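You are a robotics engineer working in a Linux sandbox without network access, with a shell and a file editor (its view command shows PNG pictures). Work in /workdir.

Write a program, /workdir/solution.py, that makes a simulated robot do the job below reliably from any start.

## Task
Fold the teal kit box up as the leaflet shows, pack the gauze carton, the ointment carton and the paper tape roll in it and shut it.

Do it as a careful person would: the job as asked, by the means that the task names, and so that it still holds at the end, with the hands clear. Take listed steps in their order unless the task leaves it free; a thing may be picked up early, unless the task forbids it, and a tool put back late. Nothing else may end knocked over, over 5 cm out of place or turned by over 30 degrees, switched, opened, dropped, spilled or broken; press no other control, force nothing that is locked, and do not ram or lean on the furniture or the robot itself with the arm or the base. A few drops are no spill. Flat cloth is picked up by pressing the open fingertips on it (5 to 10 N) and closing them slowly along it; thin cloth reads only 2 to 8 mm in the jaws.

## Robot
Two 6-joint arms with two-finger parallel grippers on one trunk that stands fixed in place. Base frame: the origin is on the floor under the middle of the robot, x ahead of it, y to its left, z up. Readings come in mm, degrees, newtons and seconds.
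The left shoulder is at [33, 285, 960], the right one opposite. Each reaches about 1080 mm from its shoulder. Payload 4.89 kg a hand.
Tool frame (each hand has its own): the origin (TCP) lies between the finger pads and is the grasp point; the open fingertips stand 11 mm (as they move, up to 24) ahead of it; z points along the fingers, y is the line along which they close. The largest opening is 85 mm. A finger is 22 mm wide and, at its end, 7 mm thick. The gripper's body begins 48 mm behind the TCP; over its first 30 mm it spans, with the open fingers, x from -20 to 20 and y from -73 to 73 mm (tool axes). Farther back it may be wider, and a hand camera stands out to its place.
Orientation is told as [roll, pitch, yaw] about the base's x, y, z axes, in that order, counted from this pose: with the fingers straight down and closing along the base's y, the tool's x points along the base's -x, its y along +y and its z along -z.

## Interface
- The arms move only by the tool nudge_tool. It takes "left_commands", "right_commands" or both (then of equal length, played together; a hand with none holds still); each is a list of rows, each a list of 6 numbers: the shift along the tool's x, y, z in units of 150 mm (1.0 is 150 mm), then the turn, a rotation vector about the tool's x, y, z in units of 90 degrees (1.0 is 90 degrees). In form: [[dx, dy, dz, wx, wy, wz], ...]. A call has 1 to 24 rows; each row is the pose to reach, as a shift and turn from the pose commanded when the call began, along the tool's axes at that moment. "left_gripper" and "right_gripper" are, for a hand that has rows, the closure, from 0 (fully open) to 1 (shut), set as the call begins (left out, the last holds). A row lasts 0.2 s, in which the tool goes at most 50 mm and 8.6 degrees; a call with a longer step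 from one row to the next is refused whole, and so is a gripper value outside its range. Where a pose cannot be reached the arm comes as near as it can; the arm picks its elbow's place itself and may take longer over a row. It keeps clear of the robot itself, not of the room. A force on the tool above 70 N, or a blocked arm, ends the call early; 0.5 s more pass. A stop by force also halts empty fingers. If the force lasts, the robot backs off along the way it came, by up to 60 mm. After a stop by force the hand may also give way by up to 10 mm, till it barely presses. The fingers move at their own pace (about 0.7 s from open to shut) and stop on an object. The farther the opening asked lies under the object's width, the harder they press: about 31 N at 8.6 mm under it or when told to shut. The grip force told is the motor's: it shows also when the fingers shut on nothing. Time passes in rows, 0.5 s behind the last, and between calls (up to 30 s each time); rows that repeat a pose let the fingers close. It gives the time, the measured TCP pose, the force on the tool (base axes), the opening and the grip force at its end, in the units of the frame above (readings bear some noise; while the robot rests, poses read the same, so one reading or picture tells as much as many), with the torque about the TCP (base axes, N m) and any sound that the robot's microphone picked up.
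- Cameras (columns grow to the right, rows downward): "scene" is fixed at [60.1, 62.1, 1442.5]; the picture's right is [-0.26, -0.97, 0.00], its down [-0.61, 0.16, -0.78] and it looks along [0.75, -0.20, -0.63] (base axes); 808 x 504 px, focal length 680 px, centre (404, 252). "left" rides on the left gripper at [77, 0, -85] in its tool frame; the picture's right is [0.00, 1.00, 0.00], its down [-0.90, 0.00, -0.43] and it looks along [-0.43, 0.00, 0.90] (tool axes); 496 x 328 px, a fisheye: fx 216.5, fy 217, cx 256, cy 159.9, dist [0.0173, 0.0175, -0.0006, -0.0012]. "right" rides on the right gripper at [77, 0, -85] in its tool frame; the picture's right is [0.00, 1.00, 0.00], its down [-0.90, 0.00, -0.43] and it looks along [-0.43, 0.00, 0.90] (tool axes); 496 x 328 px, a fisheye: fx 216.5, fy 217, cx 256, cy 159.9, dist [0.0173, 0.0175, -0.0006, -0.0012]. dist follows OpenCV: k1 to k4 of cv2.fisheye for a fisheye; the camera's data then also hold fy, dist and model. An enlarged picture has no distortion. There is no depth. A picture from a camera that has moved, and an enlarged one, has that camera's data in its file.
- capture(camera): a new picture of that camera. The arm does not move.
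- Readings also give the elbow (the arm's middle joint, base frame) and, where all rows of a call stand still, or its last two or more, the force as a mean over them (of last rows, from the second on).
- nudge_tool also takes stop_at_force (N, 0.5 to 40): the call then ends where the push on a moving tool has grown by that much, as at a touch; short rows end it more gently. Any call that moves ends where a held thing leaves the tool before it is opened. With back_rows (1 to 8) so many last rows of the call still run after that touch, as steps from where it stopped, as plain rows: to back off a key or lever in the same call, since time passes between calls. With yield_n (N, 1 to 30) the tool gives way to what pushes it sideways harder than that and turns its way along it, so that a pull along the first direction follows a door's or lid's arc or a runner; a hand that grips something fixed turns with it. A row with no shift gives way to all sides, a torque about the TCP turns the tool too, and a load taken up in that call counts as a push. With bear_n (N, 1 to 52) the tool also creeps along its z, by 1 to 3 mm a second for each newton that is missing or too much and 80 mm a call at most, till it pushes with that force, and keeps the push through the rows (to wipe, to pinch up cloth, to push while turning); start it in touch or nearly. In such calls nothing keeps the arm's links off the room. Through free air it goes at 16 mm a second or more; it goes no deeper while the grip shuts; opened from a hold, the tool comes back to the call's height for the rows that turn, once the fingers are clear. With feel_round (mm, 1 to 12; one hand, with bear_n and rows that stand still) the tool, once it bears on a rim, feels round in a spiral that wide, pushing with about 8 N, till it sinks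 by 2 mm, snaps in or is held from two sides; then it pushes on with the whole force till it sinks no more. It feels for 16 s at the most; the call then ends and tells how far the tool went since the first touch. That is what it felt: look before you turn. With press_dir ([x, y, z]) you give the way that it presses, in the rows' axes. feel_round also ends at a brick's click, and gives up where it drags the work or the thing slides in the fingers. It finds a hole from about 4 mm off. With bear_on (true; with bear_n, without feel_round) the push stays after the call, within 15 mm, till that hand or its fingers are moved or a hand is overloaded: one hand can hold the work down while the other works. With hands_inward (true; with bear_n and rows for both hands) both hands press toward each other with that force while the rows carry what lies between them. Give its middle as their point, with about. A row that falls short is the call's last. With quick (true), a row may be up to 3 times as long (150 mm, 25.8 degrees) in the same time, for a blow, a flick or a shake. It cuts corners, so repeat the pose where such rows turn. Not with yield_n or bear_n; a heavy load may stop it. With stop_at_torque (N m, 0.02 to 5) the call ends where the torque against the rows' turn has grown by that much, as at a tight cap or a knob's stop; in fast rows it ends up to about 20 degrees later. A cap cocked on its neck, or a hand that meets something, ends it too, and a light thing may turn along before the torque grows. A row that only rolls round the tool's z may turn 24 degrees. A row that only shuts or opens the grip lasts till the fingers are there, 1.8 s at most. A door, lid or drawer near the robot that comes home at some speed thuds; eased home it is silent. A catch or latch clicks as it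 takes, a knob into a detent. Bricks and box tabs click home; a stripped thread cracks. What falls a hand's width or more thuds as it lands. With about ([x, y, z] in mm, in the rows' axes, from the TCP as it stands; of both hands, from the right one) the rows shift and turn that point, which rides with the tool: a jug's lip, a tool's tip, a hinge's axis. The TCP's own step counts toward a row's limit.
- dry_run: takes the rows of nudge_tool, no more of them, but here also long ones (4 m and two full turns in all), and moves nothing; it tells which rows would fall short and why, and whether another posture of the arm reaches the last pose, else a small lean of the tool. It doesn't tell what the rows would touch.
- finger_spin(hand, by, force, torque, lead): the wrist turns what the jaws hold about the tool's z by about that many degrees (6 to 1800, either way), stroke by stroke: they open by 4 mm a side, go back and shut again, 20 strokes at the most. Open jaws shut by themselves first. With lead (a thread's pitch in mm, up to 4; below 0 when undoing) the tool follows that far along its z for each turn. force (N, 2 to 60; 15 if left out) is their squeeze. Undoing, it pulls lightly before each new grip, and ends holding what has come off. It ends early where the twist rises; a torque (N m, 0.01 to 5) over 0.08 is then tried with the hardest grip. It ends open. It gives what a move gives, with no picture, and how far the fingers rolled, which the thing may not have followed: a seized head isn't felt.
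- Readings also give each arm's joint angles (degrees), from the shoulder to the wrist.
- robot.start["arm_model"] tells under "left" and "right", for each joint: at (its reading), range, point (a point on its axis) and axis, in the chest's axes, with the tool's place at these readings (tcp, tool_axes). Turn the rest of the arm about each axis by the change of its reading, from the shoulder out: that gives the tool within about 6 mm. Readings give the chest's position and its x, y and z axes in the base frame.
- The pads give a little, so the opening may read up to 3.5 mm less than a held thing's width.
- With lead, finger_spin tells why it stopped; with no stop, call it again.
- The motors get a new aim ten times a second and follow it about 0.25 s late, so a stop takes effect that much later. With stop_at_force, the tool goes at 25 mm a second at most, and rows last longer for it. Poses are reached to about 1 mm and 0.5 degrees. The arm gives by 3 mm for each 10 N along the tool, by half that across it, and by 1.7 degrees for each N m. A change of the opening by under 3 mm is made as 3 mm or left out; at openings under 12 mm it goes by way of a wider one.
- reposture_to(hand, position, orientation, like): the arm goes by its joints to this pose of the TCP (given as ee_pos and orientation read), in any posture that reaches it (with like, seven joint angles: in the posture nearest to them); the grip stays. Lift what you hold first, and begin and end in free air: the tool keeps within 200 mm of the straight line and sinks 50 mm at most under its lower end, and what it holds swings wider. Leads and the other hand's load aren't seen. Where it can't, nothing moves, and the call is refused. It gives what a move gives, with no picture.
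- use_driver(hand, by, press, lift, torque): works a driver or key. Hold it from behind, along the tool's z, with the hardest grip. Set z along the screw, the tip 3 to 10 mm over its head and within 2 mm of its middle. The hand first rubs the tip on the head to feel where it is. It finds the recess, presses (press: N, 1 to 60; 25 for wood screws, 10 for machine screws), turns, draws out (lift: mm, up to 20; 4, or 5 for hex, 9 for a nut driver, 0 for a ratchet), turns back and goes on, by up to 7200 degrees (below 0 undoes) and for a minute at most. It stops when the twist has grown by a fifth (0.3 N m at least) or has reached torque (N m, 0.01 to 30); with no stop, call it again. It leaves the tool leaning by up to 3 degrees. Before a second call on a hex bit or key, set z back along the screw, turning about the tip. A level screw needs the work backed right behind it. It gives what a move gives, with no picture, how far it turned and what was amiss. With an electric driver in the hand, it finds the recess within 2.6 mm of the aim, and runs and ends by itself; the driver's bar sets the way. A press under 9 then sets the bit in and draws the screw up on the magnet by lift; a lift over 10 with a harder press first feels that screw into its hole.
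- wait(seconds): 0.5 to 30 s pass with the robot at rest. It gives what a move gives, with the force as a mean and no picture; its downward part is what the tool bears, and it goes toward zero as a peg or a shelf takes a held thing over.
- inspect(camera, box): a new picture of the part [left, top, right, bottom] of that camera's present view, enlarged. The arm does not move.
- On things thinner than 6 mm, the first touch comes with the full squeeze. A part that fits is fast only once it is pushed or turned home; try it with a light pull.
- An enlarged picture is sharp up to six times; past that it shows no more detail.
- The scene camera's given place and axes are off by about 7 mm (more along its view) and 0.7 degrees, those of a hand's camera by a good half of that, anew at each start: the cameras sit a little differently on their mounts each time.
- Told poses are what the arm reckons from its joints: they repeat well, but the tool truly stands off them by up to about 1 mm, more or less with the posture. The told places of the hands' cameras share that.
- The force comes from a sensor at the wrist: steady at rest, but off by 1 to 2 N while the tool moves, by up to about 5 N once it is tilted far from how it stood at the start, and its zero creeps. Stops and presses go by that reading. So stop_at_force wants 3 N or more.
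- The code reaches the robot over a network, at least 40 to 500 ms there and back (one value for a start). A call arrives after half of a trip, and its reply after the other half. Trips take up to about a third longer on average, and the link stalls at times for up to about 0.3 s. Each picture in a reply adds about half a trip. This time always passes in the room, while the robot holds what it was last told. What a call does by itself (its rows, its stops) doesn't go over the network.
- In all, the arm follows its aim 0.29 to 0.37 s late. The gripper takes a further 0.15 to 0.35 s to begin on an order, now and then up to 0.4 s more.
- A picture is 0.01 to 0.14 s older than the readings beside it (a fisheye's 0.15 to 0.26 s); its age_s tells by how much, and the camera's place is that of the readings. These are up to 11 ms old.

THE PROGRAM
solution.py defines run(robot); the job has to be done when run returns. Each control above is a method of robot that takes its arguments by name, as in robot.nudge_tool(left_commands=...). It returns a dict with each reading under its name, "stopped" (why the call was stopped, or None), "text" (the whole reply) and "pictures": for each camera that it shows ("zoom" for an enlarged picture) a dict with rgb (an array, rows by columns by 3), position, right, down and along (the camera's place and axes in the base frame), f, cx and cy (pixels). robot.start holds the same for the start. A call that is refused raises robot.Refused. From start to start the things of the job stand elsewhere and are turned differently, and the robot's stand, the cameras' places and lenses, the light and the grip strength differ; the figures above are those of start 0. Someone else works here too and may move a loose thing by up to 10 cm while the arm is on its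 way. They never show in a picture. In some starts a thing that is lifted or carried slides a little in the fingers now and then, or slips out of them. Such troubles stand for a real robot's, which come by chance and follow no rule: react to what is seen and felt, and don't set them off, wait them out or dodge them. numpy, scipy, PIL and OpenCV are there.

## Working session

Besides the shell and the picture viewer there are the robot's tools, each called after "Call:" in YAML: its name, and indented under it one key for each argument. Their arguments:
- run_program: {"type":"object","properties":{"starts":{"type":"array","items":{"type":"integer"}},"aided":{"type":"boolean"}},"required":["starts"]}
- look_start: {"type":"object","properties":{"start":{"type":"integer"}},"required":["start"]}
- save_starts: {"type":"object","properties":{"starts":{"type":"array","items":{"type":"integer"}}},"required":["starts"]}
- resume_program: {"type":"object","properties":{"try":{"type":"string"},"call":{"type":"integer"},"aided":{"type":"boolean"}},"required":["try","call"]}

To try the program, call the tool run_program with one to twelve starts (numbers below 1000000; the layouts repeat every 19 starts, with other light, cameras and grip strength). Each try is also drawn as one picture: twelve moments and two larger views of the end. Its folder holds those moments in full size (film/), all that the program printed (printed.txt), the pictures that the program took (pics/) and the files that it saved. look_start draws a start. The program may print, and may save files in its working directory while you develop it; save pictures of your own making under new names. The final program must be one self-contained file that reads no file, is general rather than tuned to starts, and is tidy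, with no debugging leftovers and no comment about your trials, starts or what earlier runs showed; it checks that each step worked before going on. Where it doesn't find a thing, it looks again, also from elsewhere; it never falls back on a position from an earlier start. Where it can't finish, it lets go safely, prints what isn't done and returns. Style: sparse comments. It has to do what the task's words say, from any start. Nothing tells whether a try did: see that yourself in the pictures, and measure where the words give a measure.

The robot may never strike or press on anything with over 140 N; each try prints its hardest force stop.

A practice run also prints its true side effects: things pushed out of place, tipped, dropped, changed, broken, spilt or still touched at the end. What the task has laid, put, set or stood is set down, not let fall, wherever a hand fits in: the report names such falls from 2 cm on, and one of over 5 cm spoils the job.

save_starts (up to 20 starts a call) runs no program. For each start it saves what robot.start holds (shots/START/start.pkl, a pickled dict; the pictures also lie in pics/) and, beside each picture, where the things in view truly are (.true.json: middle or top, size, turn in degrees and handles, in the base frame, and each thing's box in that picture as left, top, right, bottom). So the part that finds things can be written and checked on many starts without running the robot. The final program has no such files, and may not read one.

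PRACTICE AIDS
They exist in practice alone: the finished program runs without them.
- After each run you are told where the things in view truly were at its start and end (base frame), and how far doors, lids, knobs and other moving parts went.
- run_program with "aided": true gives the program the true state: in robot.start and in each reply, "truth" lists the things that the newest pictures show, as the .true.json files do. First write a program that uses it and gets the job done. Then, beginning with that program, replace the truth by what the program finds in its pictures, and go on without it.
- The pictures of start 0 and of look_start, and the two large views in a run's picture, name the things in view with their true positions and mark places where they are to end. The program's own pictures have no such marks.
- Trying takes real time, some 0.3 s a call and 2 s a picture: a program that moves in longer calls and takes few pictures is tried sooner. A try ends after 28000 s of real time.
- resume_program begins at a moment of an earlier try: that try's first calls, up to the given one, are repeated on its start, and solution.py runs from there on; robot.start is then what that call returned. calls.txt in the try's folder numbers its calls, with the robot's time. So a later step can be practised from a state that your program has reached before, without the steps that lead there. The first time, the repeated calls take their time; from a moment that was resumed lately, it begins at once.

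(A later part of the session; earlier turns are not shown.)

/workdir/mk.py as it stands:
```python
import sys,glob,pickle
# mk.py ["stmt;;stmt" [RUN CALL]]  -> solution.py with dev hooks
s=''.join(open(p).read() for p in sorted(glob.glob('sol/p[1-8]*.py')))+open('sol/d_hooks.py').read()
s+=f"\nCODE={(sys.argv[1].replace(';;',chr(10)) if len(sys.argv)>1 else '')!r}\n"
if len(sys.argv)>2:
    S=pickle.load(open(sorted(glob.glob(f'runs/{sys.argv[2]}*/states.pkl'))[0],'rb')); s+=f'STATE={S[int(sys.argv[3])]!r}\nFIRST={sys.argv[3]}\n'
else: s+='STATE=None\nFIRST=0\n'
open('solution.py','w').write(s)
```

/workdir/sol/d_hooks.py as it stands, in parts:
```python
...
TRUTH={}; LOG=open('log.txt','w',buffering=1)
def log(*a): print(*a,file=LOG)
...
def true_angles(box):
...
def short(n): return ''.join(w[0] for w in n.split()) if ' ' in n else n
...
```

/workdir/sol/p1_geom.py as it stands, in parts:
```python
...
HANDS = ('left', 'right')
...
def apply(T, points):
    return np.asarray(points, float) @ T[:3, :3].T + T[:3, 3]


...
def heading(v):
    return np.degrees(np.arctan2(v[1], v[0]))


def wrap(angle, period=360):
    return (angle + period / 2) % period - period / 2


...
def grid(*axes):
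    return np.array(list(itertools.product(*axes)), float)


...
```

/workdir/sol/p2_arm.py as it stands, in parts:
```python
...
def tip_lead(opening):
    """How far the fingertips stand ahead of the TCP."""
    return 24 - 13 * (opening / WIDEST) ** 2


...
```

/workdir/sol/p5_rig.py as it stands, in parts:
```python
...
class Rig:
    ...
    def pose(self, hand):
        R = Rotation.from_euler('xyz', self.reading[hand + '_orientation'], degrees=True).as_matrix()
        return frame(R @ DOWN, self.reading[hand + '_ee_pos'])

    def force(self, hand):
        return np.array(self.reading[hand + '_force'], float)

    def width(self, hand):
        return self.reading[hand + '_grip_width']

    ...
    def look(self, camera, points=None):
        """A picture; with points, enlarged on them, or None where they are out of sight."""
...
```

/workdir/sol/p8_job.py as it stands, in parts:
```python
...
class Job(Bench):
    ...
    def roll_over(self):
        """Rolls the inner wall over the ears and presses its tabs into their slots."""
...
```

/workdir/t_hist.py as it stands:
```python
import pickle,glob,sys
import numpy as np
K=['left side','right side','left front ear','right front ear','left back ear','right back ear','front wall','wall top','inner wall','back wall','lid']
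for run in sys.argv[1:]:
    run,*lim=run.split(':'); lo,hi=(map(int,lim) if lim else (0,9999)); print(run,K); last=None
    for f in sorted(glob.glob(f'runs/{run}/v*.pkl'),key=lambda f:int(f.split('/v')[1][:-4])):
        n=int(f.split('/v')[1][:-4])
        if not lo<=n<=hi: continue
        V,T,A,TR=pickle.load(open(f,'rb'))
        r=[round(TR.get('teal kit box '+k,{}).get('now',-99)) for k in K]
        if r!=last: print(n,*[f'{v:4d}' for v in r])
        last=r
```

```bash
cd /workdir && python lg.py 043
```

```text
== 043_start1
plan_stations 68,-86 d -1.0 gauze drag drag fside 154 84(85) fside 161 92(92) nside 155 88(88) drag ffe 154 89(90) nfe 166 
    TROUBLE 185 Failed a finger does not bear on the box as it should in persist crease fold press
    nfe 166 100(99) fbe 159 93(93) nbe 164 98(97) front 90 45(45) roll_over 52(52) roll_over 35(58) 89(90) click 89(90) carry back 90 36(36) lay_lid_flat 4(3) carry fwing 166 97(96) lay_lid_flat nwing 169 84(89) 95(96) lay_lid_flat flap 112 84(89) 83(89) lay_lid_flat gauze ointment gauze ointment carry tape roll shut 76(83) [front=82(89) top=75(83) back=89(88) lid=91(92)] push_in 75(83) 75(83) 
    683 see1 -124,-88,-2.7 err [0.2 1.4] 0.2 0.84/1012 sd0.5 top=66(83) inner=80(96) lid=93(92) flap=68(88) ns=131(92) nfe=106(90) nw=127(96) ffe=82(90) f
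    let_go # 683 end {'front': 89, 'top': 83, 'inner': 96, 'back': 88, 'lid': 92, 'flap': 88, 'ns': 92, 'nfe': 90, 'nbe': 93, 'nw': 96, 'fs': 89, 'ffe': 90, 'fbe': 94, 'fw': 96}
== 043_start12
plan_stations -61,-237,-105 d 1.0 drag drag drag drag fside 154 81(82) 
    122 see1 -39,-59,0.5 err [-0.5 -0.8] -0.4 0.99/916 sd0.9 fs=82(82) ffe=-1(-1) fbe=-1(-1)
    drag fside 164 94(93) nside 155 88(88) ffe 154 91(90) nfe 162 99(98) 
    228 see1 -44,-57,0.2 err [-1.1 -0.6] 0.3 0.95/1173 sd0.7 nfe=98(98)
    fbe 159 94(93) 
    262 see1 -45,-56,0.4 err [-0.7 -0.4] 0.4 0.96/1151 sd1.1 fbe=91(93)
    nbe 167 100(98) front 90 43(43) roll_over 89(90) click 88(89) carry back 90 36(36) lay_lid_flat 3(4) fwing 166 92(91) carry fwing 174 102(101) lay_lid_flat nwing 169 81(89) 82(89) 
    468 see1 -46,-236,0.3 err [ 1.  -0.4] 0.4 0.90/1102 sd10.5 top=65(86) inner=57(93) nfe=82(90) nbe=107(98) nw=132(96) ffe=82(90)
    478 see2 -46,-237,0.1 err [-0.2 -0.5] 0.1 0.96/988 sd9.5 top=42(86) inner=73(93) nfe=83(90) nw=141(96) ffe=130(90)
    TROUBLE 478 Failed the box was not found again in persist crease fold locate
    lay_lid_flat flap 112 60(60) lay_lid_flat carry 81(86) 79(86) gauze 78(86) ointment 78(86) tape roll 78(86) shut 77(86) [front=84(89) top=75(86) back=88(88) lid=93(94) nbe=101(92)] push_in 75(86) 75(86) let_go # 616 end {'front': 89, 'top': 86, 'inner': 93, 'back': 88, 'lid': 94, 'flap': 86, 'ns': 90, 'nfe': 90, 'nbe': 92, 'nw': 96, 'fs': 90, 'ffe': 90, 'fbe': 91, 'fw': 101}
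== 043_start2
plan_stations -45,-243,-89 d 1.0 tape roll drag drag fside 154 123(83) 
    107 see1 -36,-43,1.2 err [-0.4 -0.4] 0.1 0.99/954 sd1.0 fs=83(83) ffe=-1(-1) fbe=-2(-1)
    drag fside 163 94(93) nside 155 87(88) ffe 154 92(90) drag nfe 161 98(98) fbe 158 91(93) 
    246 see1 -48,-42,-0.6 err [-0.3  0.2] 0.3 0.95/1071 sd1.1 fbe=90(93)
    nbe 168 100(100) front 90 43(42) roll_over 53(53) roll_over 39(57) 87(90) click 88(89) back 90 36(36) lay_lid_flat 4(4) carry fwing 166 87(86) carry fwing 174 102(102) lay_lid_flat nwing 168 95(96) lay_lid_flat flap 112 59(60) lay_lid_flat carry gauze ointment tape roll 81(86) shut 81(86) [front=81(89) top=77(86) back=88(88) lid=92(94) nbe=102(92)] push_in 78(89) [front=78(89) top=77(86) lid=94(94) nbe=102(91)] let_go # 618 end {'front': 89, 'top': 86, 'inner': 93, 'back': 88, 'lid': 94, 'flap': 86, 'ns': 90, 'nfe': 90, 'nbe': 91, 'nw': 96, 'fs': 90, 'ffe': 90, 'fbe': 93, 'fw': 102}
== 043_start4
plan_stations -37,-235 d 1.0 tape roll drag drag drag drag fside 154 119(86) nside 144 119(86) 
    147 see -48,-35,0.1 err [1.2 0.7] 0.3 0.57/675 sd6.6 ns=118(83) nfe=-24(-1) nbe=-18(-1) fs=119(86) ffe=-31(-10) fbe=-43(-10)
    161 see1 -48,-35,-0.0 err [1.  0.6] 0.2 0.97/947 sd1.2 ns=83(83) nfe=-1(-1) nbe=0(-1)
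    nside 152 95(86) ffe 154 96(86) 96(86) nfe 162 96(86) 
    222 see -51,-33,-1.8 err [0.5 0.6] 0.4 0.67/470 sd1.1 ns=96(84) nfe=101(96)
    drag fbe 153 91(90) nbe 162 95(94) front 90 44(44) roll_over 52(52) roll_over click 89(90) back 90 36(36) lay_lid_flat 1(3) carry fwing 166 98(96) lay_lid_flat nwing 168 82(90) 82(90) lay_lid_flat flap 112 79(90) 79(90) lay_lid_flat gauze 79(90) ointment 79(90) tape roll 78(90) shut 77(90) [front=79(89) back=88(87) lid=90(92) nbe=96(90)] push_in 
    597 see -48,-237,-5.2 err [ 3.3 -0.8] 0.0 0.73/190 sd0.8 front=79(89) nbe=96(90)
    604 see -126,-229,-5.1 err [ 3.6 -0.1] 0.1 0.75/211 sd1.3 front=79(89) lid=91(92) nbe=96(90)
    let_go # 606 end {'front': 89, 'top': 82, 'inner': 97, 'back': 87, 'lid': 92, 'flap': 88, 'ns': 90, 'nfe': 90, 'nbe': 90, 'nw': 95, 'fs': 89, 'ffe': 90, 'fbe': 90, 'fw': 96}
== 043_start9
plan_stations -13,-255,-35 d 1.0 drag fside 154 81(83) 
    79 see1 -44,-8,0.8 err [-0.7 -0.5] -0.0 0.98/730 sd1.3 fs=83(83) ffe=-2(-1) fbe=-1(-1)
    fside 163 93(92) nside 156 89(89) ffe 154 91(90) drag nfe 162 90(96) 
    188 see1 -46,-12,0.6 err [-0.4 -0.6] -0.3 0.94/802 sd14.9 nfe=92(96)
    200 see2 -46,-12,0.6 err [-0.4 -0.7] -0.3 0.96/798 sd14.7 nfe=93(96)
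    TROUBLE 200 Failed the box was not found again in persist crease fold locate
    fbe 162 96(96) nbe 163 
    TROUBLE 236 Failed a finger does not bear on the box as it should in persist crease fold press
    nbe 163 97(97) front 90 45(45) roll_over 51(52) roll_over 29(58) 89(90) click 89(89) back 90 36(37) lay_lid_flat 3(3) carry fwing 166 81(86) lay_lid_flat carry 80(86) 79(86) nwing 169 79(86) 79(86) 
    472 see1 -47,-254,0.4 err [ 0.8 -1.4] 0.6 0.87/980 sd0.7 top=38(86) inner=120(93) nfe=82(90) nw=94(96) ffe=74(90)
    lay_lid_flat flap 112 [top=40(86) inner=121(93) nfe=82(90) ffe=74(90)] [top=40(86) inner=121(93) flap=61(63) nfe=82(90) ffe=74(90)] lay_lid_flat carry [top=40(86) inner=120(93) nfe=83(90) ffe=74(90)] [top=40(86) inner=120(93) nfe=83(90) ffe=74(90)] gauze [top=40(86) inner=120(93) nfe=84(90) ffe=74(90)] ointment 40(86) tape roll 40(86) shut [top=40(86) inner=121(93) nfe=84(90) ffe=75(90)] [top=42(86) inner=121(93) back=88(88) lid=93(93) ffe=75(90)] push_in 42(86) [top=42(86) inner=121(93) lid=94(93) nbe=99(92) ffe=76(90)] let_go # 610 end {'front': 89, 'top': 86, 'inner': 93, 'back': 88, 'lid': 93, 'flap': 86, 'ns': 90, 'nfe': 90, 'nbe': 92, 'nw': 96, 'fs': 91, 'ffe': 90, 'fbe': 96, 'fw': 97}
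```

```bash
cd /workdir
sed -n '/shift_item gauze/,$p' runs/043_start1/log.txt | tail -n 44 | cut -c1-150 | head -34; for s in 1 2 4 9 12; do grep -m1 -A7 "roll_over" runs/043_start$s/log.txt | cut -c1-110 | grep -v "^#" | head -6; echo; done; python t_hist.py 043_start2:130:330 043_start12:130:330 | cut -c1-60
```

```text
 486 gauze box -343,-152,86 err [2.  0.5] 2 z751
   plan r turn 0 lean 0 [0, 0, 0, 0] [-30, -20, 3, 270]
 491 gauze box -343,-152,86 err [2.  0.5] 2 z751
 506 gauze box -30,-12,-89 err [ 5.1 -5.6] 1 z754
 509 see -41,-81,0.3 err [ 0.8 -0.8] 0.2 0.87/369 sd0.3
#509 shift_item ointment carton
   plan r turn 0 lean 30 [0, 0, 0, 180] [22, 44, 3, 180]
 516 ointm box -148,556,-32 err [-0.1  0.6] -1 z750
  STOP 522 stopped in row 24 (right hand): the held thing left the tool; the comm
 527 ointm box -109,253,-85 err [ 0.2 -0.3] -1 z750
   plan r turn 0 lean 0 [0, 0, 0, 42] [8, 48, 3, 180]
 532 ointm box -110,253,-84 err [ 0.7 -0.3] -0 z750
 545 ointm box 9,49,-0 err [1.2 1.7] 0 z753
 548 see -28,-81,-10.0 err [ 1.1 -0.3] -0.1 0.90/534 sd0.2
 551 gauze box -31,-16,-90 err [ 3.6 -2.6] 0 z754
#551 shift_item gauze carton
   plan l turn 0 lean 0 [0, 0, 0, 180] [-290, -358, 0, 0]
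 557 gauze box -31,-19,-89 err [ 1.6 -0.1] 1 z754
 571 gauze box -213,-317,10 err [ 2.1 -0.5] 1 z751
 574 ointm box -12,48,10 err [ 1.2 -0.3] 0 z753
#574 shift_item ointment carton
   plan r turn 0 lean 0 [0, 0, 0, 0] [-380, -238, 0, 240]
 579 ointm box -10,47,10 err [-0.3 -0.3] 0 z753
 596 ointm box -322,-215,70 err [2.1 0.6] 0 z750
#596 carry
   plan l[0,0]
 603 see -28,-80,-10.1 err [ 1.5 -0.3] -0.2 0.92/557 sd0.2
 611 see -46,-84,-0.2 err [ 1.6 -0. ] -0.3 0.91/509 sd0.3
#611 shift_item paper tape roll
   plan l turn 0 lean 0 [0, 0, 0, 0] [32, -26, 3, 90]
 617 paper box -52,-240,-45 err [ 1.6 -0.2] 19 z749
 631 paper box 31,-27,-90 err [1.6 0.9] 19 z752
 634 see -46,-84,-0.1 err [2.5 0.8] -0.2 0.86/414 sd0.2
#634 shut
   plan r[0,0] l[0,42,3,240,0,30]
 280 see -48,69,1.3 err [ 0.3 -0.2] 0.2 0.94/482 sd0.2
 301 see -49,70,1.3 err [0.8 0.7] 0.2 0.86/484 sd0.7 front=52(52) inner=35(58)
   plan r[0,0] l[0,42,3,240,0,30]
 307 see -48,70,1.3 err [0.7 0.3] 0.2 0.84/437 sd0.3 inner=35(58)
 327 see -48,71,1.2 err [ 1.1 -0. ] 0.2 0.88/465 sd0.4 front=89(90)

   plan r[180,20] l[0,42,3,150,0,30]
 288 see -48,-40,-0.3 err [0.  0.1] -0.4 0.90/510 sd0.2
  STOP 297 stopped in row 4 (right hand): the held thing left the tool; the comma
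  STOP 299 stopped in row 4 (right hand): the held thing left the tool; the comma
  STOP 306 stopped in row 5 (right hand): the held thing left the tool; the comma
 311 see -48,-38,-0.0 err [ 0.6 -0.1] -0.1 0.84/452 sd0.4 front=53(53) top=41(57) inner=23(2)

   plan l[0,0] r[0,42,3,240,0,30]
 307 see -49,-33,-0.4 err [2.1 0.1] -0.2 0.97/473 sd0.2
 326 see -49,-33,-0.3 err [1.2 0.7] -0.0 0.93/454 sd0.4 front=52(52)
   plan l[0,0] r[0,42,3,240,0,30]
 332 see -49,-34,-0.1 err [0.5 0.6] 0.1 0.97/481 sd0.2
   348 heard: click, click

   plan l[0,0] r[0,42,3,240,0,30]
 291 see -46,-8,0.8 err [ 0.4 -0.8] -0.1 0.93/419 sd0.2
 311 see -46,-7,0.8 err [ 0.4 -1.4] -0.0 0.80/379 sd0.5 front=51(52) top=30(58) inner=18(47)
   plan l[0,0] r[0,42,3,240,0,30]
 317 see -47,-8,0.8 err [ 0.1 -0.9] -0.0 0.77/471 sd0.3 top=29(58) inner=18(47)
 336 see -47,-7,0.8 err [ 0.9 -1.3] -0.0 0.86/360 sd0.4 front=89(90)

   plan r[0,0] l[0,25,3,300,0,30]
 305 see -44,-55,0.6 err [-1.1  0.1] -0.3 0.96/343 sd0.3
 325 see -45,-53,0.5 err [0.  0.6] -0.5 0.92/290 sd0.5 front=89(90)
   plan l[0,-70,51,0,0,0]
 330 see -45,-53,0.5 err [0.6 0.5] -0.4 0.97/606 sd0.2
   332 heard: click, click

043_start2 ['left side', 'right side', 'left front ear', 'ri
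140   93    0  -33    0  -35    0    0    0    0    0    0
159   93   88  -33  -15  -35  -15    0    0    0    0    0
179   90   88   90  -15  -35  -15    0    0    0    0    0
212   90   88   90   98  -35  -15    0    0    0    0    0
232   90   88   90   98   93  -15    0    0    0    0    0
266   90   88   90   98   93  100    0    0    0    0    0
282   90   88   90   98   93  100   42    0    0    0    0
311   90   88   90   90   93  100   53   57    2    0    0
319   90   88   90   90   93  100   52   57    2    0    0
043_start12 ['left side', 'right side', 'left front ear', 'r
136   82    0   -1    0   -1    0    0    0    0    0    0
156   93    0  -33    0  -36    0    0    0    0    0    0
175   93   88  -33  -16  -36  -16    0    0    0    0    0
195   91   88   90  -16  -36  -16    0    0    0    0    0
215   91   88   90   98  -36  -16    0    0    0    0    0
248   89   88   90   98   93  -16    0    0    0    0    0
282   89   88   90   98   93   98    0    0    0    0    0
298   89   88   90   98   93   98   43    0    0    0    0
325   91   90   90   90   93   98   90   80   99    0    0
```

View /workdir/runs/043_start1/film.png

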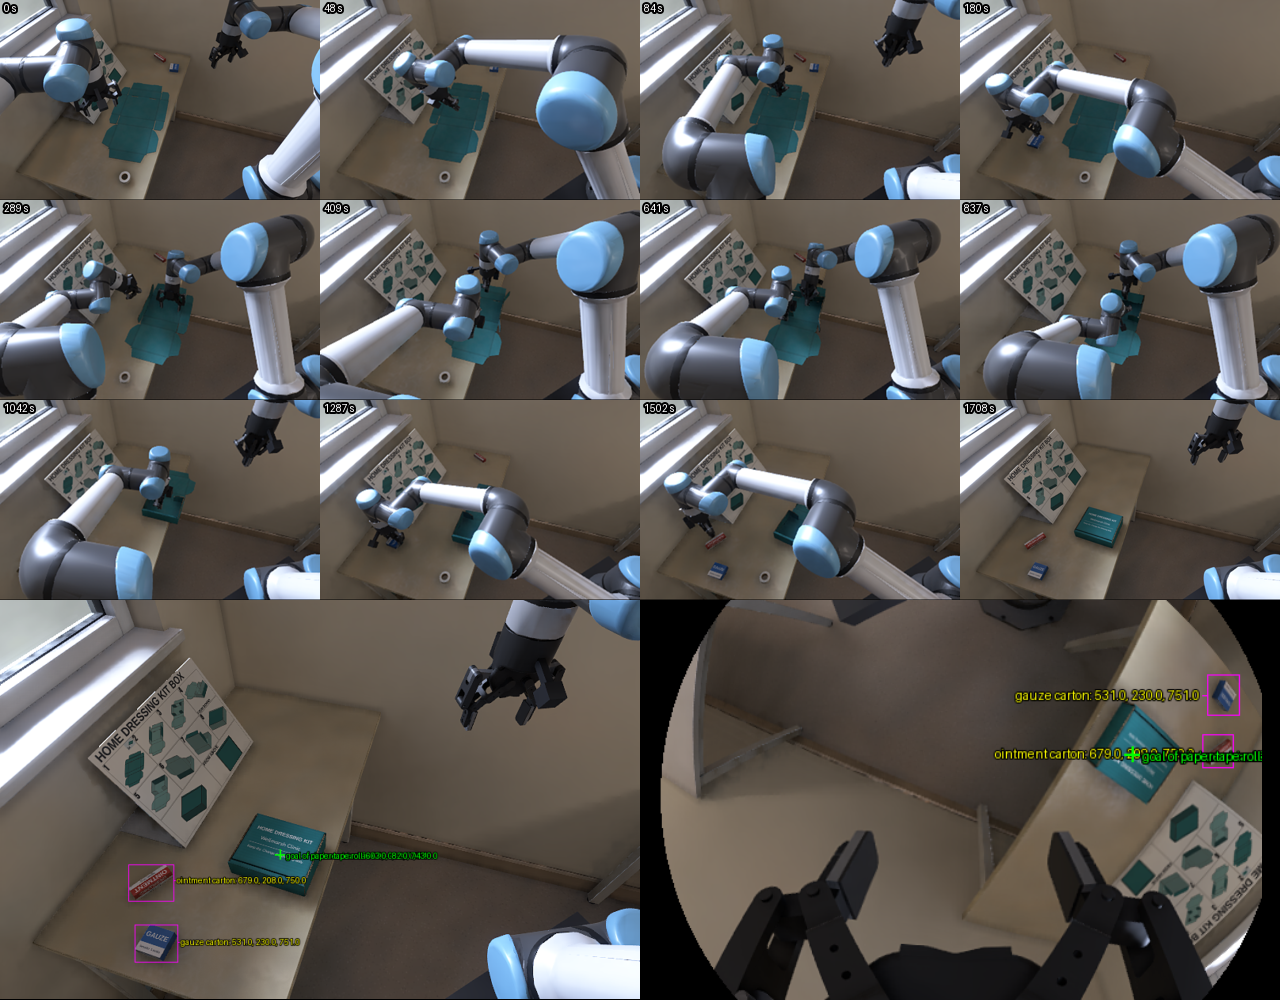

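```bash
cd /workdir && cat >> sol/d_hooks.py <<'EOF'
def watch(j,keys,points=None):
    """dev: after every move, log true angles, tool poses and forces in box axes"""
    rig=j.rig; mv=rig.move; T=j.box.T; L=np.linalg.inv(T)
    def g(paths,*a,**k):
        try: return mv(paths,*a,**k)
        finally:
            rig.look('scene',apply(T,grid((-95,95),(-130,0),(0,90)) if points is None else points)); A=true_angles(j.box); tb=TRUTH['teal kit box']
            log(' w',rig.robot.n,*[f'{short(k)}{A.get(k,-99):.0f}' for k in keys],*[f"{h[0]}{apply(L@rig.pose(h),(0,0,tip_lead(rig.width(h)))).round().astype(int).tolist()}F{(rig.force(h)@T[:3,:3]).round().astype(int).tolist()}w{rig.width(h):.0f}/{rig.reading[h+'_grip_force']:.0f}".replace(' ','') for h in (paths or HANDS)],'box',apply(L,tb['centre'])[:2].round(),round(wrap(tb['yaw']+90-heading(T[:3,1]))))
    rig.move=g
EOF
grep -m1 "roll_over" runs/043_start2/log.txt runs/043_start4/log.txt runs/043_start9/log.txt runs/043_start1/log.txt
cat > /tmp/code.txt <<'EOF'
ap=j.approach
def ap2(*a):
    r=ap(*a); watch(j,['front','top','inner','near front ear','far front ear']); j.approach=ap; return r
j.approach=ap2; j.locate0=j.locate
def loc(*a):
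    j.locate0(*a)
    if a: raise SystemError
j.locate=loc
try: j.roll_over()
except SystemError: pass
EOF
python mk.py "$(cat /tmp/code.txt)" 043_start2/ 282
```

```text
runs/043_start2/log.txt:#282 roll_over
runs/043_start4/log.txt:#298 roll_over
runs/043_start9/log.txt:#284 roll_over
runs/043_start1/log.txt:#272 roll_overTraceback (most recent call last):
  File "/workdir/mk.py", line 6, in <module>
    S=pickle.load(open(sorted(glob.glob(f'runs/{sys.argv[2]}*/states.pkl'))[0],'rb')); s+=f'STATE={S[int(sys.argv[3])]!r}\nFIRST={sys.argv[3]}\n'
                       ~~~~~~~~~~~~~~~~~~~~~~~~~~~~~~~~~~~~~~~~~~~~~~~~~~~~^^^
IndexError: list index out of range
```

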